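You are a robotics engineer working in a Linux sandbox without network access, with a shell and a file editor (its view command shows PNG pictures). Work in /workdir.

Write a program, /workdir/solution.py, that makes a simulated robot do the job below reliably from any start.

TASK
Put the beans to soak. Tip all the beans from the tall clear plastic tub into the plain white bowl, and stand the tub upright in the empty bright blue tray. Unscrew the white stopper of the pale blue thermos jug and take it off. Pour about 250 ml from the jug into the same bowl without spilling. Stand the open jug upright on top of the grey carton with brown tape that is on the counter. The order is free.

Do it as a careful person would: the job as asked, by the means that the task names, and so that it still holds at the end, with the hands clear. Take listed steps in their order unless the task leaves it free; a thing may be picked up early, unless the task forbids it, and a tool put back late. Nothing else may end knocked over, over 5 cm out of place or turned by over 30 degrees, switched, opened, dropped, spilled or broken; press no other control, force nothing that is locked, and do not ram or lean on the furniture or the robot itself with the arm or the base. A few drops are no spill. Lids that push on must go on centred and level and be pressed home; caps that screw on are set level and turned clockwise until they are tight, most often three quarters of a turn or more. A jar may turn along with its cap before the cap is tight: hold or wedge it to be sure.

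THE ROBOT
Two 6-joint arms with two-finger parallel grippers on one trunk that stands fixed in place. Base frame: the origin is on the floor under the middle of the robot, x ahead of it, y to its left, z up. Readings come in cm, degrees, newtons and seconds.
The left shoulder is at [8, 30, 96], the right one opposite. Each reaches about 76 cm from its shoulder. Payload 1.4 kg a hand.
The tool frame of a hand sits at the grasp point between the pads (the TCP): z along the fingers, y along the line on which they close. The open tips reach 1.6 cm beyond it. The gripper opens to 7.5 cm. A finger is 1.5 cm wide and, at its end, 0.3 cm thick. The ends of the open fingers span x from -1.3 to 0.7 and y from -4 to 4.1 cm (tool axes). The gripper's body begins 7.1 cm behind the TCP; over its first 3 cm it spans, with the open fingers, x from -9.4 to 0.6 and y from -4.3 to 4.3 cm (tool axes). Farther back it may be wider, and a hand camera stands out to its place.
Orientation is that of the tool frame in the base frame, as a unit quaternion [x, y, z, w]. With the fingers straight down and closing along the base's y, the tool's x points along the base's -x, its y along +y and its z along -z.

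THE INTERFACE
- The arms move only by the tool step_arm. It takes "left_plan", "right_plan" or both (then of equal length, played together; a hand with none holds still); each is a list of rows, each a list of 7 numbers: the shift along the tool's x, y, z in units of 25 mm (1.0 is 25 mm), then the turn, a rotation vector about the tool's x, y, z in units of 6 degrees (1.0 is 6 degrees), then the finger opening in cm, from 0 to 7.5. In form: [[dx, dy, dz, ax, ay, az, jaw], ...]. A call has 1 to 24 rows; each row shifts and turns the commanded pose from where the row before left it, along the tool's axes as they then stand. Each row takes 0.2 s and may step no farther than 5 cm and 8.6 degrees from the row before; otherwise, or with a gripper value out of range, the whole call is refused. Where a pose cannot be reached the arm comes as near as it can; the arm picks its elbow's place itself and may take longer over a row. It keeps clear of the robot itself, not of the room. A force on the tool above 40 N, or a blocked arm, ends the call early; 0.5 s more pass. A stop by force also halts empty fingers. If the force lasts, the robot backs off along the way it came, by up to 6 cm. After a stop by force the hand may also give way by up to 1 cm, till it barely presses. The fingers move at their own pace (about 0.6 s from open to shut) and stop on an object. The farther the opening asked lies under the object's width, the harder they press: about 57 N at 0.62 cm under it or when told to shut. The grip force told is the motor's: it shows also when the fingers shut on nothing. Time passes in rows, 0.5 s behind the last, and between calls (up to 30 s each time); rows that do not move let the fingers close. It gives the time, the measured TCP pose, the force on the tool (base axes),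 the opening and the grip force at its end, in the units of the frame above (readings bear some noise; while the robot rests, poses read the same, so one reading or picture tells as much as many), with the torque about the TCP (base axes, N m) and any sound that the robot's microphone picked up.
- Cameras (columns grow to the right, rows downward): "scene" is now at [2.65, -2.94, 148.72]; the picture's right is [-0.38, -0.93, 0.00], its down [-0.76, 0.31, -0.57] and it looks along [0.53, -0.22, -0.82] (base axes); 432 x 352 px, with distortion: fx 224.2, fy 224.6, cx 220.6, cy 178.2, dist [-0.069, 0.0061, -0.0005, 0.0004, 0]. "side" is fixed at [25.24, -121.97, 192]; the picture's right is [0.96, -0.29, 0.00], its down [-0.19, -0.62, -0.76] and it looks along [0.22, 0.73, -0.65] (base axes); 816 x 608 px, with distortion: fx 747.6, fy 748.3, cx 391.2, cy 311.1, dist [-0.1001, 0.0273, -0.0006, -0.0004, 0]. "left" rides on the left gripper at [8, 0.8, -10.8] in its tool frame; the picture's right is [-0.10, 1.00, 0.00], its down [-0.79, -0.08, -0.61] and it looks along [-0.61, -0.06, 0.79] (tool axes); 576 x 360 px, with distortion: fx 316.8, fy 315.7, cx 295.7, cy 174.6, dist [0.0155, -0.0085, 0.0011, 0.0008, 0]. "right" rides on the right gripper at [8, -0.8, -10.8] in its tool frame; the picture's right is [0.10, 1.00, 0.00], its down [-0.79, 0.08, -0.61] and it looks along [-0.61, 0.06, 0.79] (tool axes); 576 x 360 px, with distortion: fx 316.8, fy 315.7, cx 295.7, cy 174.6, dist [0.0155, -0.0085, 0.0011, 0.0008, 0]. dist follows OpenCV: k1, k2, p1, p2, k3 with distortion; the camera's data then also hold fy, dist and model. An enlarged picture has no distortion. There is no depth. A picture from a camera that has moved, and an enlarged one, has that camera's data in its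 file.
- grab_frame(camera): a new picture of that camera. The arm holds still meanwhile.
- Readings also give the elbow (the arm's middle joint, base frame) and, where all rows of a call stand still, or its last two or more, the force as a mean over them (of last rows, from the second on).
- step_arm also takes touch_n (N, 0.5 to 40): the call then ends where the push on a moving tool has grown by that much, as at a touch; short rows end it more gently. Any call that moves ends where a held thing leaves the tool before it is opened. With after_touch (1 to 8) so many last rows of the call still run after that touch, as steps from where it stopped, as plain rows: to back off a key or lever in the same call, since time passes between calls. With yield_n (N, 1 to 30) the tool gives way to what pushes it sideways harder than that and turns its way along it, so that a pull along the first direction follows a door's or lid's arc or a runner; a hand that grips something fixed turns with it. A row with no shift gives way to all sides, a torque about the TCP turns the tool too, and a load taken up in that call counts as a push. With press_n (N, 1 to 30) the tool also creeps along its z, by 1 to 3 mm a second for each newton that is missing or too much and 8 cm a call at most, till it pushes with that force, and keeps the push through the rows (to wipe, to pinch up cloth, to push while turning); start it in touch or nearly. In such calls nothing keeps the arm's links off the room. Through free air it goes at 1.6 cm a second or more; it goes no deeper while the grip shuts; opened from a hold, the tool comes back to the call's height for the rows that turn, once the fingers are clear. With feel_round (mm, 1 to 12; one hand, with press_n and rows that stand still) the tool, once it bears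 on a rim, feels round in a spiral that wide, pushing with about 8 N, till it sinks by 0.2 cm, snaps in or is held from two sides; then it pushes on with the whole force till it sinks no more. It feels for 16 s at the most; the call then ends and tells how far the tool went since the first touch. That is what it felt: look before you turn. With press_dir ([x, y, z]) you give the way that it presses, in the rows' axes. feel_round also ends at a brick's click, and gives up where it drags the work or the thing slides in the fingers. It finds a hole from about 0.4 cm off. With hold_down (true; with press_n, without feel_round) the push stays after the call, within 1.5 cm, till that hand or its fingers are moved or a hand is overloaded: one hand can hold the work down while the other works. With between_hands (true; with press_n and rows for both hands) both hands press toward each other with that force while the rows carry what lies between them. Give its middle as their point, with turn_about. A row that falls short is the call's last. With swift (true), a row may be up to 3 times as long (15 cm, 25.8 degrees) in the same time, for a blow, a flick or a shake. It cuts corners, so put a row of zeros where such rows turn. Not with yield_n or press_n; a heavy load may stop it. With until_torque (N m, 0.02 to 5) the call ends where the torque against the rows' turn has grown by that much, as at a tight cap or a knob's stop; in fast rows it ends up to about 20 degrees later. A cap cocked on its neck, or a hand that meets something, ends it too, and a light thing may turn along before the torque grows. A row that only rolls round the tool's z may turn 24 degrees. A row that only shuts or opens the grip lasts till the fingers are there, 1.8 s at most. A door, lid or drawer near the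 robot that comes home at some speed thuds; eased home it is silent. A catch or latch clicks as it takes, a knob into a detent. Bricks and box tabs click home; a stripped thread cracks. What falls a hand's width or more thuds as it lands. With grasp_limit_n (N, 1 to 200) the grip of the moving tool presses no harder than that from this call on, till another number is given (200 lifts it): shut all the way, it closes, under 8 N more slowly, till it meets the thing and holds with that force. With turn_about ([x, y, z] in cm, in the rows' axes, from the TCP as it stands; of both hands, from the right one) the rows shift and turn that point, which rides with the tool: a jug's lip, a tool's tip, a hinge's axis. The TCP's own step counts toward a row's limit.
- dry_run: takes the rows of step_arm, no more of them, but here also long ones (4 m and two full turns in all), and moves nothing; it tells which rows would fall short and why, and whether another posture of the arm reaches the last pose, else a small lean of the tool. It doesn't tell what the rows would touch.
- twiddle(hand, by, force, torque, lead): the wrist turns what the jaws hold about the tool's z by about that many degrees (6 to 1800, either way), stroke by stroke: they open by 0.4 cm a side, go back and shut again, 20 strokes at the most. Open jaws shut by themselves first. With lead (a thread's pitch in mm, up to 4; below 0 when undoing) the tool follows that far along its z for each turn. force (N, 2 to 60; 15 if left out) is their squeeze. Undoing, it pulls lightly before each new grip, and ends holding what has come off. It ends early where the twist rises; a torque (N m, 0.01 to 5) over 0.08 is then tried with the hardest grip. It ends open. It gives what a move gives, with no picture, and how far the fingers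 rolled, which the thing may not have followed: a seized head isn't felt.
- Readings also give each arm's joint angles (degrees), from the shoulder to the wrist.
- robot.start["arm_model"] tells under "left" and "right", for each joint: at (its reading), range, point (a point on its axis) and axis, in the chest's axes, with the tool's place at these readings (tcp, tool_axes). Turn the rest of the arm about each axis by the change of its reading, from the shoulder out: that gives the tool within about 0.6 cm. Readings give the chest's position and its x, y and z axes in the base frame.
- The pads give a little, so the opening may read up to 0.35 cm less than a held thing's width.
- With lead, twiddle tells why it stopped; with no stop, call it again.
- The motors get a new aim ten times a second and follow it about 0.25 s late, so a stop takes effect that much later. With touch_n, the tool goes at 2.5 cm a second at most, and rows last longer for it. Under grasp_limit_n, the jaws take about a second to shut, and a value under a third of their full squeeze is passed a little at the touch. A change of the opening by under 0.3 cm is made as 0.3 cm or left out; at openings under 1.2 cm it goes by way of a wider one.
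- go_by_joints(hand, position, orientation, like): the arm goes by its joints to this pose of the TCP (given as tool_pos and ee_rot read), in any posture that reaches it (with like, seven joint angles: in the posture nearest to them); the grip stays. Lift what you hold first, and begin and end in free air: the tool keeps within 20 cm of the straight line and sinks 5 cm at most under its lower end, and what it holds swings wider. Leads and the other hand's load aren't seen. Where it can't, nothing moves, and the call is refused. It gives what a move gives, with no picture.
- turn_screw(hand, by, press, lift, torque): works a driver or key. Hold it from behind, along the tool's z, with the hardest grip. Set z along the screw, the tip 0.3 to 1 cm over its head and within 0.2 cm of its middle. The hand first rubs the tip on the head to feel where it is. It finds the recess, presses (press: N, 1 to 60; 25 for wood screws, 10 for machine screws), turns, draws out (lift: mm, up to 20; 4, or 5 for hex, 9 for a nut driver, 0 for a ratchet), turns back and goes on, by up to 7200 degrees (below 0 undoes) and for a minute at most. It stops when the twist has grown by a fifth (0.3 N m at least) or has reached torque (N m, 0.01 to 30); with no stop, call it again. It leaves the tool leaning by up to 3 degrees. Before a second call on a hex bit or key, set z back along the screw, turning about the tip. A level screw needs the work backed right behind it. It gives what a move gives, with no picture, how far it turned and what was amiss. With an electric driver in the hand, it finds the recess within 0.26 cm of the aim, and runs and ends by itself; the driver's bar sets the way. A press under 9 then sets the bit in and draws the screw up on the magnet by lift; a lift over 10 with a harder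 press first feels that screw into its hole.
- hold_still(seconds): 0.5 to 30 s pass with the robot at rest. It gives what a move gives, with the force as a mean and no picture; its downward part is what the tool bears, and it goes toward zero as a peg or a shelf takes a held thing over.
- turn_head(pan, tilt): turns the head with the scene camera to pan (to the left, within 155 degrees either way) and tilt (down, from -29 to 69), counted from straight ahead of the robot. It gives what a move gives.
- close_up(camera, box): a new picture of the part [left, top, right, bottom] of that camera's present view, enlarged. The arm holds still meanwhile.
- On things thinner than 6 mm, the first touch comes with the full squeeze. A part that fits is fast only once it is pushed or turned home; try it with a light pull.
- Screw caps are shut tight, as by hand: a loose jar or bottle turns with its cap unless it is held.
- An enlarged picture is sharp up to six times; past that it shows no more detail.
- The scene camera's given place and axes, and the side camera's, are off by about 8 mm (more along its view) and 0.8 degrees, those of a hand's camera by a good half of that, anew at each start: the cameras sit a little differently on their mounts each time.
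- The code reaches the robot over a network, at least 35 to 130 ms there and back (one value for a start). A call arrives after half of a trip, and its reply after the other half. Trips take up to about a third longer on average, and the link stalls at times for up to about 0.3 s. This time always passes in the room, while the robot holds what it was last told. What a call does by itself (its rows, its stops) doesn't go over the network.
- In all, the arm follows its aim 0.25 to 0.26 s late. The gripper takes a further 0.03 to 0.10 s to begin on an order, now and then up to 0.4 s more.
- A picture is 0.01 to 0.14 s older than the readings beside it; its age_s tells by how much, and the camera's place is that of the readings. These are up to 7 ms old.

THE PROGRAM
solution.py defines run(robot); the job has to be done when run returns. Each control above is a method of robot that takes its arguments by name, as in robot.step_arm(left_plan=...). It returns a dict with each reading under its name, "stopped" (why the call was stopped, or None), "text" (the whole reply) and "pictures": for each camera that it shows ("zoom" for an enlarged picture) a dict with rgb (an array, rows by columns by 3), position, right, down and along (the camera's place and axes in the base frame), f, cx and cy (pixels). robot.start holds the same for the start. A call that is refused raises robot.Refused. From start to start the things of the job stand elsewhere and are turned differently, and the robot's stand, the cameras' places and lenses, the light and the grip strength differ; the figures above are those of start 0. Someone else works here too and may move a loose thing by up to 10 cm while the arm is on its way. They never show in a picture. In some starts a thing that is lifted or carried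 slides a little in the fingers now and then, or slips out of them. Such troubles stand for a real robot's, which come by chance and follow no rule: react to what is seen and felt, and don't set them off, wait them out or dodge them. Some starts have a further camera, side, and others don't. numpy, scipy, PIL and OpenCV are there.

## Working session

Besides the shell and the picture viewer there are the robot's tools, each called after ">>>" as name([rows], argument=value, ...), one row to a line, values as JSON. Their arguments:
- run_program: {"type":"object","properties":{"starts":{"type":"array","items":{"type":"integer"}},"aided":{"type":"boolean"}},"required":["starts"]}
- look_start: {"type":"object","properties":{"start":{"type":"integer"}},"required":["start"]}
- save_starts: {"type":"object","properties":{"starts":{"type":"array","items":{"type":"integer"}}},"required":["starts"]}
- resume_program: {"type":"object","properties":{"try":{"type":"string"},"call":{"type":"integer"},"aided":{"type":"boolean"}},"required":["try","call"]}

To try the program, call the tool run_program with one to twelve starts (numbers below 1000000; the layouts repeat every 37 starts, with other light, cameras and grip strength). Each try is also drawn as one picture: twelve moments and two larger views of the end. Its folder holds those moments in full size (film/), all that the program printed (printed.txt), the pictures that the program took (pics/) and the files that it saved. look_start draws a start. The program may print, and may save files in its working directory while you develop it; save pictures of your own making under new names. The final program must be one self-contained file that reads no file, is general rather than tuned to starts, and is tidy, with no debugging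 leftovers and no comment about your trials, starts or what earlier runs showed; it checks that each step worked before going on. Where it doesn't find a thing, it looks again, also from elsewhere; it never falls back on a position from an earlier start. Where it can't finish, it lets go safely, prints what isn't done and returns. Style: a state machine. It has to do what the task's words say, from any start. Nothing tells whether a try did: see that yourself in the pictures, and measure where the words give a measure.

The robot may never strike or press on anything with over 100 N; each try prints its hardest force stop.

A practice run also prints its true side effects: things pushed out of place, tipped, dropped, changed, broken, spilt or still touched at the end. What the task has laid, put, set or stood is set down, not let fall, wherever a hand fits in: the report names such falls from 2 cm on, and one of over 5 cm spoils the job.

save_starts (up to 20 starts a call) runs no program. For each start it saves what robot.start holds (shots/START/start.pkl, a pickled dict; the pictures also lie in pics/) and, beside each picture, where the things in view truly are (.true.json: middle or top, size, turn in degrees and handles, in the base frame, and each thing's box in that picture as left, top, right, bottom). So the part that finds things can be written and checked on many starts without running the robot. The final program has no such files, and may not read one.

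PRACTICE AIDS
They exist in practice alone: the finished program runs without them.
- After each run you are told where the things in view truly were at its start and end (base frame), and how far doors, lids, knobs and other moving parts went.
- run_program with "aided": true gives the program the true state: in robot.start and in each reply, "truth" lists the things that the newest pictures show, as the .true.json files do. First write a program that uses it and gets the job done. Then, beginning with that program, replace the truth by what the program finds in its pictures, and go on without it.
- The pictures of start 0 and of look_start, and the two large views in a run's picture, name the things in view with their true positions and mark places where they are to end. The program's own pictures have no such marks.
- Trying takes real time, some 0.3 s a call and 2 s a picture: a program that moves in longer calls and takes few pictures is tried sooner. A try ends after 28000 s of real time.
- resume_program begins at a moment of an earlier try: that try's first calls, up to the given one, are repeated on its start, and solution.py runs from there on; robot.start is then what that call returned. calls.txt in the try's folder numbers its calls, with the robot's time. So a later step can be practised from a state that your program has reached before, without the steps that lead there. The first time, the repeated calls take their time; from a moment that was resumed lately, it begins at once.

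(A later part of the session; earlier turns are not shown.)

```bash
cd /workdir; cat src/72_models.py src/74_eyes.py
```

```text
FINGER = [(-4.03, 3.75, -3.54), (-1.45, 3.75, 0.42), (-0.3, 3.75, 1.53), (0.71, 3.75, 1.38), (0.71, 4.0, 1.28),
          (0.71, 4.46, -1.32), (0.71, 5.49, -3.74)]
JUG_SHAPE = [(6.5, 1.05), (6.5, 16.7), (5.6, 18.2), (4.7, 18.8), (4.6, 19.5), (3.15, 21.2), (3.15, 24.2)]
KNOB_SHAPE = [(1.6, 24.2), (1.6, 24.6), (1.9, 25.9), (1.3, 26.35)]
SPOUT = [(2.4, 2.05), (3.55, 0.7), (3.8, 0.0), (3.55, -0.7), (2.4, -2.05)]
HANDLE = [(-6.5, 0.0, 16.55), (-10.6, 0.0, 16.2), (-11.65, 0.0, 14.8), (-11.65, 0.0, 7.7), (-10.8, 0.0, 6.4),
          (-6.5, 0.0, 4.0)]
SPOUT_GAP = 2.85 * heading(np.arange(-20.0, 21.0, 10.0)) + JUG_LIP[2] * Z


def fingers_outline(eye):
    finger = strokes(FINGER, 0.3)
    return np.concatenate([finger, finger * (1.0, -1.0, 1.0)])


def neck_outline(eye, spacing):
    (radius, low), (_, high) = JUG_SHAPE[-2:]
    rim = np.vstack([radius * heading(np.arange(45.0, 316.0, 10.0)), vector(*np.transpose(SPOUT[::-1]), 0.0)])
    turn = wrap(bearing(rim - eye) - bearing(-eye))
    parts = [strokes(np.vstack([rim, rim[:1]]) + z * Z, spacing) for z in (low, high)]
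    parts += [strokes([rim[k] + low * Z, rim[k] + high * Z], spacing / 2) for k in (turn.argmin(), turn.argmax())]
    return np.concatenate(parts)


def knob_outline(eye, spacing):
    parts = [flanks(KNOB_SHAPE, eye, spacing / 2), hoop(*KNOB_SHAPE[2], spacing), hoop(*KNOB_SHAPE[3], spacing)]
    return unhidden(np.concatenate(parts + [neck_outline(eye, spacing)]), JUG_SHAPE + KNOB_SHAPE, eye)


def top_outline(eye):
    return np.concatenate([knob_outline(eye, 0.35), unhidden(flanks(JUG_SHAPE[1:-1], eye, 0.5), JUG_SHAPE, eye)])


def handle_outline(eye):
    parts = [tube(HANDLE, HANDLE_RADIUS, eye, 0.4), flanks(JUG_SHAPE[:2], eye, 0.6)]
    return unhidden(np.concatenate(parts), JUG_SHAPE, eye)


def body_outline(eye):
    return unhidden(np.concatenate([flanks(JUG_SHAPE[:-1], eye, 0.8), hoop(*JUG_SHAPE[0], 0.8)]), JUG_SHAPE, eye)


def bare_jug_outline(eye):
    return np.concatenate([body_outline(eye), knob_outline(eye, 0.8)])


def loop_outline(eye):
    return unhidden(tube(HANDLE, HANDLE_RADIUS, eye, 0.8), JUG_SHAPE, eye)


def jug_outline(eye):
    return np.concatenate([bare_jug_outline(eye), loop_outline(eye)])


def held_jug_outline(eye):
    mouth = np.vstack([2.55 * heading(np.arange(45.0, 316.0, 10.0)), 0.83 * vector(*np.transpose(SPOUT[::-1]), 0.0)])
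    mouth = strokes(np.vstack([mouth, mouth[:1]]) + JUG_LIP[2] * Z, 0.5)
    return np.concatenate([body_outline(eye), unhidden(np.concatenate([neck_outline(eye, 0.5), mouth]), JUG_SHAPE, eye)])


def open_jug_outline(eye):
    return np.concatenate([held_jug_outline(eye), loop_outline(eye)])


def tub_outline(eye):
    foot = unhidden(hoop(*TUB_PROFILE[0], 0.6), TUB_PROFILE, eye)
    return np.concatenate([flanks(TUB_PROFILE, eye, 0.4), hoop(*TUB_PROFILE[-1], 0.5), foot])


def bowl_outline(eye):
    return hoop(BOWL_RADIUS, BOWL_HEIGHT, 0.6)


def corners(size, height):
    return vector([1.0, -1.0, -1.0, 1.0, 1.0], [1.0, 1.0, -1.0, -1.0, 1.0], 0.0) * size / 2 + height * Z


def carton_outline(eye):
    top, foot = corners(CARTON_SIZE, CARTON_SIZE[2]), corners(CARTON_SIZE, 0.0)
    lines = [top] + [[top[0] * (1, 0, 1) + side * TAPE_WIDTH * Y, top[1] * (1, 0, 1) + side * TAPE_WIDTH * Y]
                     for side in (-0.5, 0.5)]
    for k in range(4):
        middle = (foot[k] + foot[k + 1]) / 2
        if dot(eye - middle, middle) > 0:
            lines.append([top[k], foot[k], foot[k + 1], top[k + 1]])
    return np.concatenate([strokes(line, 1.2) for line in lines])


def tray_outline(eye):
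    rims = [corners(np.add(TRAY_SIZE, grown), height) for grown, height in ((0.3, 7.1), (-2.1, 7.4))]
    return np.concatenate([strokes([0.9 * a + 0.1 * b, 0.1 * a + 0.9 * b], 1.0)
                           for rim in rims for a, b in zip(rim, rim[1:])])


@dataclass
class Part:
    """An outline to be fitted, the point that it is turned about, and the least match that counts."""
    outline: callable
    middle: np.ndarray
    least_match: float


@dataclass
class Look(Part):
    """How a whole thing looks: its size, and where it has which colour (a round thing with x towards the eye)."""
    reach: float
    patches: dict
    boxy: bool = False


@dataclass
class Hold(Part):
    """A part that a hand takes: the jaw on the way in, the openings of a good grip, and the way out (back, up)."""
    thing: str
    jaw: float
    openings: tuple
    way_out: tuple
    squeeze: float = 200.0


BY_KNOB = Hold(top_outline, 24.0 * Z, 0.27, "jug", WIDE_JAW, (2.7, 4.2), (5.0, 3.0))
BY_HANDLE = Hold(handle_outline, vector(-HANDLE_REACH, 0.0, 11.0), 0.3, "jug", HANDLE_JAW, (1.0, 2.4), (STAND_OFF, 0.0))
BY_SIDES = Hold(tub_outline, 5.5 * Z, 0.3, "tub", WIDE_JAW, (5.2, 7.7), (6.0, 3.0), 20.0)
LOOKS = {
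    "jug": Look(jug_outline, 13.0 * Z, 0.4, 19.0,
                {"pale blue": vector(*grid([5.0], [-4.0, 0.0, 4.0], [4.0, 9.0, 14.0, 18.0]))}),
    "bowl": Look(bowl_outline, BOWL_HEIGHT * Z, 0.6, 14.0, {"white": ring(7.8, BOWL_HEIGHT)}),
    "tray": Look(tray_outline, 7.0 * Z, 0.6, 24.0,
                 {"bright blue": vector(*grid([-10.0, 0.0, 10.0], [-14.0, -5.0, 5.0, 14.0], [7.5]))}, True),
    "carton": Look(carton_outline, 8.0 * Z, 0.42, 20.0,
                   {"tape": vector(np.linspace(-11.0, 11.0, 9), 0.0, 9.0),
                    "light grey": vector(*grid([-10.0, -6.0, 6.0, 10.0], [-5.0, 5.0], [9.0]))}, True),
    "tub": Look(tub_outline, 5.5 * Z, 0.55, 11.0, {"milky": vector(*grid([2.5], [-1.7, 0.0, 1.7], [2.0, 6.0, 10.0]))}),
}
OPEN_JUG = replace(LOOKS["jug"], outline=open_jug_outline)
HELD_JUG = replace(LOOKS["jug"], outline=held_jug_outline, least_match=0.42)

# log(blue / red), log(green / red) and log(brightness), and how far each may be off
COLOURS = {
    "pale blue": ((0.16, 0.13, 5.1), (0.1, 0.09, 0.5)),
    "white": ((0.0, 0.0, 5.5), (0.09, 0.08, 0.25)),
    "bright blue": ((0.78, 0.49, 5.0), (0.25, 0.18, 0.6)),
    "tape": ((-0.75, -0.19, 4.9), (0.22, 0.1, 0.4)),
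    "light grey": ((0.02, 0.03, 5.35), (0.09, 0.08, 0.35)),
    "milky": ((-0.05, -0.04, 4.85), (0.12, 0.1, 0.3)),
    "beans": ((-0.75, -0.7, 3.8), (0.25, 0.25, 0.5)),
    "counter": ((-0.43, -0.41, 4.5), (0.2, 0.18, 0.7)),
}


def likeness(view, colour):
    """How much each pixel is like the colour, from 0 to 1."""
    red, green, blue = np.moveaxis(np.log(cv2.GaussianBlur(view.rgb, (0, 0), 0.8) + 5.0), -1, 0)
    tones = np.dstack([blue - red, green - red, (red + green + blue) / 3.0])
    middle, spread = COLOURS[colour]
    return np.exp(-0.5 * length((tones - middle) / spread) ** 2).astype(np.float32)


def candidates(view, look, places):
    """Poses at the places where the wide picture looks most like the thing, the best first."""
    if look.boxy:
        poses = (shift(places[:, None]) @ spin(Z, np.arange(0.0, 180.0, 10.0))).reshape(-1, 4, 4)
    else:
        poses = shift(places) @ spin(Z, bearing(view.eye - places))
    scores = np.mean([view.read(likeness(view, colour), view.pixels(carried(poses, points))).mean(-1)
                      for colour, points in look.patches.items()], 0)
    keep = np.argsort(-scores)[:2500]
    poses, scores = poses[keep], scores[keep]
    eye = vector(0.0 if look.boxy else 50.0, 0.0, view.eye[2] - COUNTER)
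    scores *= 0.15 + view.match(poses, look.outline(eye), 2.0)
    found = []
    while len(found) < 3 and scores.max() > 0.08:
        found.append(poses[np.argmax(scores)])
        scores[length(origin(poses) - origin(found[-1])) < 8.0] = 0.0
    return found


def turned_jug(view, look, pose):
    """The jug's pose turned to match its handle; the dark gap in the spout helps where the handle is hidden."""
    turns = np.arange(0.0, 360.0, 3.0)
    poses = pose @ spin(Z, turns)
    outlines = [look.outline(view.eye_of(p)) for p in poses]
    scores = np.array([(view.match(p[None], o, 2.0)[0] - 0.25) * len(o) for p, o in zip(poses, outlines)])
    near = abs(wrap(turns - turns[np.argmax(scores)])) < 35.0
    scores -= 12.0 * np.log(view.brightness(carried(poses, SPOUT_GAP)) + 20.0)
    return poses[near][np.argmax(scores[near])]


class Eyes:
    """Finds things with the head camera, and steers the hands by their own cameras."""

    def __init__(self, robot):
        self.robot = robot
        self.mounts = {camera: np.eye(4) for camera in ("scene", "left", "right")}
        self.wide = View(robot.start["pictures"]["scene"])
        self.floor_plan = None
        self.clutter = []

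    # ------------------------------------------------------------ the cameras

    def take(self, camera):
        return View(self.robot.grab_frame(camera=camera)["pictures"][camera], self.mounts[camera])

    def remount(self, camera, view, correction):
        """From now on, move the camera as the correction moves this view."""
        self.mounts[camera] = self.mounts[camera] @ inverse(view.pose) @ correction @ view.pose

    def calibrate(self, arm):
        """Find how a hand's camera sits on its mount, from the open fingers that it sees at the start."""
        view = View(self.robot.start["pictures"][arm.hand])
        seen, match = view.fit(fingers_outline, arm.pose, (1.2, 1.2, 1.2, 0.0, 0.0, 0.0))
        if match > 0.35:
            self.remount(arm.hand, view, arm.pose @ inverse(seen))

    def level(self, feet):
        """Correct the head camera by the feet of things that all stand on the counter; gives the correction."""
        eye, along = self.wide.eye, self.wide.pose[:3, 2]
        doubt = np.array([0.014, 0.014, 0.9])
        slopes = doubt * vector(feet[:, 1] - eye[1], eye[0] - feet[:, 0], along[2])
        fix = doubt * np.linalg.solve(slopes.T @ slopes + 0.4 ** 2 * np.eye(3), slopes.T @ (COUNTER - feet[:, 2]))
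        correction = shift(eye + fix[2] * along) @ twist(np.degrees([fix[0], fix[1], 0.0])) @ shift(-eye)
        self.remount("scene", self.wide, correction)
        return correction

    def glance(self):
        self.wide = self.take("scene")

    def face(self, point):
        way = point - self.wide.eye
        tilt = math.degrees(math.atan2(-way[2], length(way[:2])))
        self.robot.turn_head(pan=float(bearing(way)), tilt=min(tilt, 65.0))
        self.glance()

    def close_up(self, point, reach):
        """An enlarged picture of what lies within that reach of the point."""
        if not self.wide.shows(point, 0.8 * reach * self.wide.focal[0] / length(point - self.wide.eye)):
            self.face(point)
        rim = point + reach * np.vstack([self.wide.pose[:3, :2].T, -self.wide.pose[:3, :2].T])
        pixels = np.clip(self.wide.pixels(rim), 0, self.wide.size - 1)
        reply = self.robot.close_up(camera="scene", box=[int(v) for v in (*pixels.min(0), *pixels.max(0))])
        return View(reply["pictures"]["zoom"], self.mounts["scene"])

    # ------------------------------------------------------------ finding things

    def inspect(self, look, pose, spread):
        """The pose near the given one at which a close look shows the thing, and the match."""
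        return self.close_up(placed(pose, look.middle), look.reach).fit(look.outline, pose, spread, look.middle)

    def scan(self, look, places):
        """The best pose near any of the places, and its match."""
        spread, fits = (4.0, 4.0, 3.0, 2.0, 2.0, 8.0), [(None, 0.0)]
        for pose in candidates(self.wide, look, places):
            view = self.close_up(placed(pose, look.middle), look.reach)
            if look.outline in (jug_outline, open_jug_outline):
                pose = turned_jug(view, look, view.fit(bare_jug_outline, pose, spread, look.middle)[0])
            fits.append(view.fit(look.outline, pose, spread, look.middle))
        return max(fits, key=lambda fit: fit[1])

    def search(self, look, places):
        """The pose of a thing near one of the places, or None. Looks again with the head turned, if need be."""
        self.glance()
        for aside in (0.0, 35.0, -35.0, None):
            pose, match = self.scan(look, places)
            if match > look.least_match:
                return pose
            if aside is not None:
                self.face(places.mean(0) + aside * Y)
        return None

    def standing(self, look, pose, floor=COUNTER):
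        """The thing seen at that pose, moved along the line of sight until it stands on the floor."""
        ray = placed(pose, look.middle) - self.wide.eye
        at = self.wide.eye + ray * (floor + look.middle[2] - self.wide.eye[2]) / ray[2] - look.middle
        return Thing(at, float(bearing(pose[:3, 0])))

    def sight(self, arm, pose, reach):
        """Where the hand's camera sees the thing that it expects at the pose, or None."""
        view, part = self.take(arm.hand), arm.hold
        view.eye -= arm.bias
        seen, match = view.fit(part.outline, pose, (reach, reach, reach, 8.0, 8.0, 6.0), part.middle)
        near = length(placed(seen, part.middle) - placed(pose, part.middle)) < 4.5
        return seen if near and match > part.least_match else None

    # ------------------------------------------------------------ the rest of the counter

    def chart(self, things):
        """Note where the counter is bare or covered only by the known things, and where tall clutter stands."""
        self.face(np.mean([thing.at for thing in things.values()], 0) - 8.0 * X)
        view = self.wide
        mask = (likeness(view, "counter") > 0.1).astype(np.uint8)
        for name, thing in things.items():
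            for x, y, low, high, radius, hx, hy, yaw in solids_of(name, thing):
                box = carried(shift((x, y, 0.0)) @ spin(Z, math.degrees(yaw)), corners((2 * hx, 2 * hy, 0.0), 0.0))
                points = box[:, None] + np.vstack([ring(radius + 1.5, low), ring(radius + 1.5, high)])
                cv2.fillConvexPoly(mask, cv2.convexHull(view.pixels(points.reshape(-1, 3)).astype(np.int32)), 1)
        mask = cv2.medianBlur(mask, 5).astype(np.float32)
        self.floor_plan, self.clutter = (view, mask), []
        for way in np.arange(-75.0, 76.0, 3.0):
            feet = vector(*view.eye[:2], COUNTER) + scaled(np.arange(36.0, 110.0), heading(way))
            hidden = view.read(1.0 - mask, view.pixels(feet[:, None] + scaled(np.arange(12.0), Z))).mean(-1) > 0.9
            hidden &= (feet[:, 0] > COUNTER_EDGE + 10.0) & (feet[:, 0] < 90.0)
            if hidden.any():
                middle = feet[hidden.argmax()] + 9.0 * heading(way)
                self.clutter.append(solid(middle, COUNTER, COUNTER + 22.0, 3.5, (5.5, 0.0), way))

    def bare(self, places, radius):
        view, mask = self.floor_plan
        probes = places[:, None] + np.vstack([ring(radius, 0.0), ring(radius / 2, 0.0, 5)])
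        return view.read(mask, view.pixels(probes)).min(-1) > 0.5

    # ------------------------------------------------------------ what is in the vessels

    def is_open(self, jug):
        """Whether the jug's mouth is dark, where the stopper would be white."""
        view = self.close_up(jug.at + JUG_LIP[2] * Z, 10.0)
        return view.brightness(jug.at + ring(1.0, JUG_LIP[2])) < 100.0

    def bowl_view(self, bowl):
        """A close look at the bowl, and where its foot is in that picture."""
        look = LOOKS["bowl"]
        view = self.close_up(bowl.at + 5.0 * Z, 12.0)
        pose, match = view.fit(look.outline, bowl.pose, (2.0, 2.0, 0.0, 0.0, 0.0, 0.0), look.middle)
        if match < 0.35:
            raise Setback("the bowl is not where it was")
        return view, origin(pose)

    def water_in(self, bowl):
        """Millilitres in the bowl, from the height at which its far wall turns darker and bluer."""
        view, foot = self.bowl_view(bowl)
        step = 0.04
        heights = np.arange(BOWL_INSIDE[0][1], 7.5, step)
        radii = radius_at(BOWL_INSIDE, heights)
        ways = heading(bearing(foot - view.eye) + np.arange(-115.0, 116.0, 3.0))
        wall = foot + scaled(radii[:, None], ways) + scaled(heights[:, None], Z)
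        tones = view.read(np.log(cv2.GaussianBlur(view.rgb, (0, 0), 0.8) + 10.0), view.pixels(wall))
        red, _, blue = np.moveaxis(tones[8:] - tones[:-8], -1, 0)
        scores = (np.clip(red / 0.1, -1.0, 1.0) + np.clip((red - blue) / 0.04, -1.0, 1.0)).mean(-1) / 2
        return float(math.pi * step * np.sum(radii[:scores.argmax() + 4] ** 2)) if scores.max() > 0.35 else 0.0

    def beans_in_bowl(self, bowl):
        """Whether a dark heap lies in the white bowl."""
        view, foot = self.bowl_view(bowl)
        return view.brightness(foot + ring(1.5, 3.0)) < 0.75 * view.brightness(foot + ring(8.3, 7.4, 36))

    def beans_in_tub(self, tub):
        """Whether beans show in the tub, which is held with its mouth towards the head."""
        radius, height = TUB_PROFILE[-1]
        view = self.close_up(placed(tub, height * Z), 9.0)
        mouth, match = view.fit(lambda eye: hoop(radius, height, 0.3), tub, (3.5, 3.5, 3.5, 0.0, 0.0, 0.0), height * Z)
        inside = np.vstack([ring(r, height, round(40 * r)) for r in np.arange(0.2, radius - 0.8, 0.15)])
        beans = view.read(likeness(view, "beans"), view.pixels(carried(mouth, inside))) > 0.3
        return match > 0.4 and beans.mean() > 0.012
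```

```bash
cd /workdir; cat src/80_job.py
```

```text
# ---------------------------------------------------------------- the job

PLACES = vector(*grid(np.arange(COUNTER_EDGE + 2.0, 101.0, 1.5), np.arange(-90.0, 75.0, 1.5), [COUNTER]))
STEPS = {"stopper": "the stopper is not off the jug", "water": "the bowl does not hold the water",
         "jug": "the jug does not stand on the carton", "beans": "the beans are not all in the bowl",
         "tub": "the tub does not stand in the tray"}
MOST_SETBACKS = 7           # for each errand: the survey, the jug and the tub
THREAD_TURN = 400.0         # the stopper stays in its thread for at least this turn


class Job:
    """The state machine. Each state does one step, checks it, and returns the next state."""

    def __init__(self, robot):
        self.arms = Arm(robot, "left"), Arm(robot, "right")
        self.holder = self.turner = self.tipper = None
        self.eyes = Eyes(robot)
        self.things = {}
        self.done = dict.fromkeys(STEPS, False)
        self.errand = "survey"
        self.setbacks, self.visits = Counter(), Counter()
        self.unscrewed = 0.0

    def run(self):
        state = self.unfold
        while state:
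            self.visits[state.__name__] += 1
            try:
                state = state()
            except Setback as setback:
                print(f"{state.__name__}: {setback}")
                state = self.after_setback(state)
        for step, complaint in STEPS.items():
            if not self.done[step]:
                print("Not done:", complaint)

    def after_setback(self, state):
        """Try again with what is still in the hand; else let go and take a fresh look."""
        self.setbacks[self.errand] += 1
        if self.setbacks[self.errand] > MOST_SETBACKS + 2:
            return None
        carrying = any(arm.load.name and arm.gripping for arm in self.arms)
        repeatable = (self.stow_stopper, self.pour_water, self.place_jug, self.tip_beans, self.place_tub)
        if carrying and state in repeatable and self.setbacks[self.errand] < MOST_SETBACKS:
            return state
        return self.let_go

    # ------------------------------------------------------------ keeping track of the things

    def look_of(self, name):
        return OPEN_JUG if name == "jug" and self.done["stopper"] else LOOKS[name]

    def solids(self, arm, *skip):
        """What the arm has to keep clear of: the things but those named, the clutter, and the other arm."""
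        found = [s for name, thing in self.things.items() if name not in skip for s in solids_of(name, thing)]
        for other in self.arms:
            if other is not arm and not other.parked:
                found += other.as_solids(other.pose, other.opening)
        return found + self.eyes.clutter

    def round_about(self, name):
        at = self.things[name].at
        return at + vector(*grid(*[np.arange(-13.5, 13.6, 1.5)] * 2, [0.0]))

    def seek(self, name, places):
        pose = self.eyes.search(self.look_of(name), places)
        if pose is None:
            raise Setback(f"the {name} is not to be seen")
        return pose

    def locate(self, name):
        """Find a thing in plain view anew, round the place where it was."""
        pose = self.seek(name, self.round_about(name))
        self.things[name] = self.eyes.standing(self.look_of(name), pose, self.things[name].at[2])
        return self.things[name]

    def refresh(self, name):
        """Look whether a thing, which may be partly hidden, has been moved, and note its new place."""
        look, old = self.look_of(name), self.things[name]
        staying = self.eyes.inspect(look, old.pose, (1.2, 1.2, 1.0, 2.0, 2.0, 3.0))[1]
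        self.eyes.glance()
        pose, match = self.eyes.scan(look, self.round_about(name))
        if match < max(staying + 0.05, 0.75 * look.least_match):
            return False
        self.things[name] = self.eyes.standing(look, pose, old.at[2])
        return length(self.things[name].at - old.at) > 2.0

    def confirm(self, name):
        if self.refresh(name):
            raise Setback(f"the {name} has been moved")

    def watch(self, arm, turn):
        """Correct the arm by where the head camera sees the jug in it, and the grip by up to that turn."""
        for reach in (3.0, 6.0):
            seen, match = self.eyes.inspect(HELD_JUG, arm.held, (reach, reach, reach, turn, turn, turn / 2))
            if match > HELD_JUG.least_match:
                grip = origin(arm.pose)
                turned = shift(grip) @ twist(rotvec(seen @ inverse(arm.held))) @ shift(-grip) @ arm.held
                arm.load.pose = inverse(arm.pose) @ turned
                arm.correct(placed(seen, HELD_JUG.middle) - placed(turned, HELD_JUG.middle))
                return

    def regauge(self, arm):
        """Note how the tub now sits in the fingers, as the hand's camera sees it."""
        arm.check_grip()
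        seen = self.eyes.sight(arm, arm.held, 2.0)
        if seen is not None:
            arm.load.pose = inverse(arm.pose) @ seen

    # ------------------------------------------------------------ shared moves

    def steer(self, arm, reach):
        """Correct the arm by where its own camera sees the part that it reaches for."""
        pose, middle = self.things[arm.hold.thing].pose, arm.hold.middle
        seen = self.eyes.sight(arm, pose, reach)
        if seen is None:
            raise Setback(f"the {arm.hand} hand does not see the {arm.hold.thing}")
        arm.correct(placed(pose, middle) - placed(seen, middle))

    def close_in(self, arm, grasp, stops):
        """Bring the open hand to the grasp, steering at each stop (how far back next, and how far to search)."""
        for back, reach in stops:
            arm.settle(0.4, 2)
            self.steer(arm, reach)
            arm.glide(backed(grasp, back), 1.2)
        for _ in range(2):
            arm.settle()
            self.steer(arm, 1.5)
            if length(origin(arm.pose) - origin(grasp)) < 0.5:
                return
            arm.hop(grasp)

    def reach_for(self, arm, hold, grasp):
        arm.jaw = hold.jaw
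        arm.travel(backed(grasp, STAND_OFF, 1.5), self.solids(arm))
        self.confirm(hold.thing)
        arm.hold = hold
        self.close_in(arm, grasp, [(5.0, 4.0), (0.0, 2.0)])

    def pinch_knob(self, arm):
        """Shut the hand on the knob. A narrow grip has only its top, a wide one has the jug's neck."""
        arm.set_jaw(0.0)
        for _ in range(2):
            if 2 * KNOB_RADIUS - 0.25 < arm.opening < BY_KNOB.openings[1]:
                break
            rise = 0.7 if arm.opening > 2 * KNOB_RADIUS else -0.5
            arm.set_jaw(WIDE_JAW)
            arm.hop(shift(rise * Z) @ arm.goal)
            arm.settle(0.25)
            arm.set_jaw(0.0)
        arm.check_grip()
        arm.relax()

    def withdraw(self, arm):
        """Open the hand, note where its load is left, and go home."""
        if arm.load.name:
            at = origin(arm.held)
            on_carton = within(self.things["carton"], CARTON_SIZE, at)
            floor = COUNTER + (CARTON_SIZE[2] if on_carton else 0.0)
            self.things[arm.load.name] = Thing(vector(at[0], at[1], floor), float(bearing(arm.held[:3, 0])))
            arm.load = NO_LOAD
        if arm.hold:
            arm.relax()
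            arm.set_jaw(arm.hold.jaw)
            start, way_out, arm.hold = arm.goal, arm.hold.way_out, None
            arm.glide(backed(start, 2.5, way_out[1] / 6.0), 1.0)
            arm.glide(backed(start, *way_out), 1.0)
        if not arm.parked:
            arm.trim = np.zeros(6)
            arm.travel(arm.home, self.solids(arm))
            arm.correct(arm.bias)
            arm.hop(arm.home)

    # ------------------------------------------------------------ states: finding out what to do

    def unfold(self):
        for arm in self.arms:
            self.eyes.calibrate(arm)
            arm.unfold()
        return self.survey

    def survey(self):
        """Find all things, and choose the hand that reaches both the bowl and the carton with the jug."""
        poses = {name: self.seek(name, PLACES) for name in LOOKS}
        correction = self.eyes.level(origin(np.stack(list(poses.values()))))
        self.eyes.glance()
        self.things = {name: self.eyes.standing(LOOKS[name], correction @ pose) for name, pose in poses.items()}
        self.eyes.chart(self.things)
        costs = []
        for arm in self.arms:
            load, solids = jug_load(np.eye(4), handle_grasp(arm, np.eye(4))), self.solids(arm, "jug")
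            lighter = replace(load, weight=JUG_WEIGHT - WANTED_ML / 100.0)
            costs.append(pour_options(arm, load, self.things["bowl"], solids, self.eyes.wide.eye)[1].min()
                         + carton_options(arm, lighter, self.things["carton"], solids)[1].min())
        self.holder, self.turner = self.arms[::1 if costs[0] < costs[1] + 0.3 else -1]
        return self.choose

    def review(self):
        """With the hands clear, look how everything stands."""
        for name in ("bowl", "carton", "tray"):
            self.refresh(name)
        thing = self.locate(self.errand)
        if self.errand == "jug":
            self.done["stopper"] = self.eyes.is_open(thing)
            self.done["jug"] = thing.at[2] > COUNTER + 1.0 and within(self.things["carton"], CARTON_SIZE, thing.at, 3.0)
            self.refresh("tub")
        else:
            self.done["tub"] = within(self.things["tray"], TRAY_FLOOR, thing.at)
        return self.choose

    def choose(self):
        """The water goes first, as it is measured in the empty bowl."""
        for errand, state in (("jug", self.turn_jug), ("tub", self.take_tub)):
            if not self.done[errand] and self.setbacks[errand] < MOST_SETBACKS and self.visits[state.__name__] < 12:
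                self.errand = errand
                return state
        return None

    def let_go(self):
        """Put back what is still in the hands, and clear them away."""
        for arm in sorted(self.arms, key=lambda arm: arm is self.holder):
            if arm.load.name and arm.gripping:
                goal = arm.load.tool_at(arm.source)
                arm.travel(shift(2.5 * Z) @ goal, self.solids(arm, "jug"))
                arm.land(goal)
            self.withdraw(arm)
        if self.errand == "survey":
            return self.survey
        return self.review if self.setbacks[self.errand] <= MOST_SETBACKS else self.choose

    # ------------------------------------------------------------ states: the jug

    def turn_jug(self):
        """Carry the jug by its knob until one hand can take its handle and the other its stopper."""
        arm, jug, solids = self.holder, self.things["jug"], self.solids(self.holder, "jug")
        if self.done["stopper"] or hold_cost(arm, self.turner, jug.at[None], np.array([jug.yaw]), solids)[0] < 1.2:
            return self.hold_jug
        grasp, path = plan_jug_move(arm, self.turner, jug, solids, self.eyes.bare)
        self.reach_for(arm, BY_KNOB, grasp)
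        self.pinch_knob(arm)
        arm.lift(jug_load(jug.pose, arm.pose, 10.0), 2.5)
        arm.weigh()
        for pose in path[1:]:
            arm.check_grip()
            arm.glide(arm.load.tool_at(shift(2.5 * Z) @ pose), 3.0, 6.0)
            arm.source = pose
        arm.land(arm.load.tool_at(path[-1]))
        self.withdraw(arm)
        return self.review

    def hold_jug(self):
        arm = self.holder
        self.reach_for(arm, BY_HANDLE, handle_grasp(arm, self.things["jug"].pose))
        arm.set_jaw(0.0)
        arm.check_grip()
        arm.relax(3)
        return self.lift_jug if self.done["stopper"] else self.unscrew

    def unscrew(self):
        """Turn the stopper stroke by stroke, in the end with a pull, until it comes up."""
        arm, jug = self.turner, self.things["jug"]
        pitch, first, last = plan_strokes(arm, jug.at, self.solids(arm, "jug") + solids_of("jug", jug)[3:])
        start, drift = (first + last) / 2, np.zeros(3)
        self.reach_for(arm, BY_KNOB, knob_grasp(jug.at, start, pitch))
        for _ in range(round(1100.0 / (last - first))):
            self.pinch_knob(arm)
            self.holder.feel()
            gripped, anchor = arm.pose, placed(inverse(self.holder.pose), origin(arm.pose))
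            self.unscrewed += last - start
            pull = 2.5 if self.unscrewed > THREAD_TURN else 0.5
            t = fractions(math.ceil((last - start) / 6.0))
            turning = shift(jug.at + scaled(t, drift + pull * Z)) @ spin(Z, t * (last - start)) @ shift(-jug.at)
            arm.follow(turning @ gripped)
            if self.stopper_rise(anchor) > 1.3:
                arm.glide(shift(1.5 * Z) @ turning[-3] @ gripped, 0.5)
                if self.stopper_rise(anchor) > 2.4 and arm.gripping:
                    arm.source = shift(jug.at + (KNOB_TOP - STOPPER_HEIGHT) * Z)
                    arm.load = Load("stopper", inverse(gripped) @ arm.source, STOPPER_POINTS)
                    arm.glide(shift(2.5 * Z) @ arm.goal, 0.8)
                    return self.stow_stopper
            drift += (origin(arm.pose) - origin(arm.goal)) * (1.0, 1.0, 0.0)
            start = first
            arm.relax(2)
            arm.set_jaw(WIDE_JAW)
            arm.glide(backed(knob_grasp(jug.at, last, pitch), 3.0, 1.8))
            arm.follow(backed(knob_grasp(jug.at, last + fractions(12) * (first - last), pitch), 3.0, 1.8))
            arm.glide(backed(knob_grasp(jug.at, first, pitch), 3.0, 0.5))
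            self.close_in(arm, knob_grasp(jug.at, first, pitch), [(0.0, 2.0)])
        raise Setback("the stopper does not come loose")

    def stopper_rise(self, anchor):
        """How far the turning hand has risen over the anchor, a point that rides with the holding hand."""
        self.holder.feel()
        return origin(self.turner.pose)[2] - placed(self.holder.pose, anchor)[2]

    def stow_stopper(self):
        arm = self.turner
        arm.check_grip()
        goal = plan_stopper_place(arm, arm.load, self.solids(arm), self.eyes.bare)
        arm.travel(backed(goal, 0.0, 5.0), self.solids(arm))
        arm.check_grip()
        arm.land(goal)
        self.withdraw(arm)
        self.done["stopper"] = self.eyes.is_open(self.things["jug"])
        if not self.done["stopper"]:
            raise Setback("the stopper is still in the jug")
        return self.lift_jug

    def lift_jug(self):
        arm = self.holder
        for name in ("bowl", "carton"):
            self.refresh(name)
        arm.lift(jug_load(self.things.pop("jug").pose, arm.pose, 10.0), 3.0)
        arm.weigh()
        arm.check_grip()
        self.watch(arm, 9.0)
        return self.place_jug if self.done["water"] else self.pour_water

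    def pour_water(self):
        """Tilt the jug, ever more slowly, until the water in the bowl is enough."""
        arm = self.holder
        self.refresh("bowl")
        bowl = self.things["bowl"]
        paths, costs = pour_options(arm, arm.load, bowl, self.solids(arm), self.eyes.wide.eye)
        jugs = paths[cheapest(costs, "the jug does not reach the bowl")] @ arm.load.pose

        def tilted(deg):
            k = min(np.searchsorted(JUG_TILTS, deg, "right"), len(jugs) - 1)
            t = (deg - JUG_TILTS[k - 1]) / (JUG_TILTS[k] - JUG_TILTS[k - 1])
            return arm.load.tool_at(blend(jugs[k - 1], jugs[k], np.array([t]))[0])

        arm.travel(shift(2.0 * Z) @ tilted(JUG_TILTS[0]), self.solids(arm))
        arm.settle(0.5, 2)
        self.watch(arm, 4.0)
        self.confirm("bowl")
        tilt = JUG_TILTS[0]
        before = water = self.eyes.water_in(bowl)
        try:
            while water < WANTED_ML and tilt < JUG_TILTS[-1]:
                if water < before + 20.0:
                    tilt += np.interp(tilt, (70.0, 86.0), (7.0, 1.3))
                else:
                    tilt += 1.0 if water < 0.45 * WANTED_ML else 0.4
                arm.hop(tilted(tilt))
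                arm.check_grip()
                water = self.eyes.water_in(bowl)
        finally:
            for deg in np.linspace(tilt, JUG_TILTS[0], 6)[1:] if arm.gripping else ():
                arm.hop(tilted(deg))
        arm.robot.hold_still(seconds=3.0)
        water = self.eyes.water_in(bowl)
        arm.load.weight -= (water - before) / 100.0
        if water < WANTED_ML - 30.0:
            raise Setback(f"only {water:.0f} ml are in the bowl")
        print(f"The bowl holds {water:.0f} ml.")
        self.done["water"] = True
        return self.place_jug

    def place_jug(self):
        arm = self.holder
        tools, costs = carton_options(arm, arm.load, self.things["carton"], self.solids(arm))
        goal = tools[cheapest(costs, "the jug does not reach the carton")] @ arm.load.pose
        arm.travel(arm.load.tool_at(shift(6.0 * Z) @ goal), self.solids(arm))
        arm.check_grip()
        arm.weigh()
        self.confirm("carton")
        for _ in range(2):
            arm.settle(0.5, 2)
            self.watch(arm, 9.0)
            arm.glide(arm.load.tool_at(shift(3.5 * Z) @ goal), 3.0, 6.0)
        arm.check_grip()
        arm.land(arm.load.tool_at(goal))
        self.withdraw(arm)
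        return self.review

    # ------------------------------------------------------------ states: the tub

    def take_tub(self):
        tub, solids = self.locate("tub"), self.solids(None, "tub")
        uses = [lambda arm, load: tipping_options(arm, load, self.things["bowl"], solids),
                lambda arm, load: tray_options(arm, load, self.things["tray"], solids)]
        arm, grasp = plan_tub_grasp(self.arms, tub, uses, solids)
        self.tipper = arm
        self.reach_for(arm, BY_SIDES, grasp)
        arm.set_jaw(0.0)
        arm.check_grip()
        arm.relax()
        arm.lift(tub_load(shift(self.things.pop("tub").at) @ spin(Z, yaw_of(arm.pose)), arm.pose), 5.0)
        return self.place_tub if self.done["beans"] else self.tip_beans

    def tip_beans(self):
        arm = self.tipper
        self.regauge(arm)
        paths, costs = tipping_options(arm, arm.load, self.things["bowl"], self.solids(arm))
        path = paths[cheapest(costs, "the tub does not reach the bowl")] @ arm.load.pose
        arm.travel(arm.load.tool_at(shift(1.5 * Z) @ path[0]), self.solids(arm))
        self.regauge(arm)
        self.confirm("bowl")
        tools = arm.load.tool_at(path)
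        arm.glide(tools[0])
        arm.settle(0.4, 2)
        arm.follow(blend(tools[:-1], tools[1:], fractions(6)).reshape(-1, 4, 4))
        arm.follow(tools[[-2, -2, -1, -1, -1] * 3])
        arm.load.weight = 0.3
        arm.follow(blend(tools[:0:-1], tools[-2::-1], fractions(2)).reshape(-1, 4, 4))
        return self.check_beans

    def check_beans(self):
        """Show the inside of the tub to the head camera, and look for the heap in the bowl."""
        arm = self.tipper
        tools, costs = showing_options(arm, arm.load, self.eyes.wide.eye, self.solids(arm))
        arm.travel(tools[cheapest(costs, "the tub cannot be shown")], self.solids(arm))
        self.regauge(arm)
        self.done["beans"] = not self.eyes.beans_in_tub(arm.held)
        return self.place_tub if self.done["beans"] or self.visits["check_beans"] > 2 else self.tip_beans

    def place_tub(self):
        arm = self.tipper
        self.refresh("tray")
        paths, costs = tray_options(arm, arm.load, self.things["tray"], self.solids(arm))
        path = paths[cheapest(costs, "the tub does not reach the tray")] @ arm.load.pose
        arm.travel(arm.load.tool_at(path[0]), self.solids(arm))
        arm.settle(0.4, 2)
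        self.regauge(arm)
        self.confirm("tray")
        arm.glide(arm.load.tool_at(path[1]))
        arm.land(arm.load.tool_at(path[2]))
        self.withdraw(arm)
        self.done["beans"] &= self.eyes.beans_in_bowl(self.things["bowl"])
        return self.review


def run(robot):
    Job(robot).run()
```

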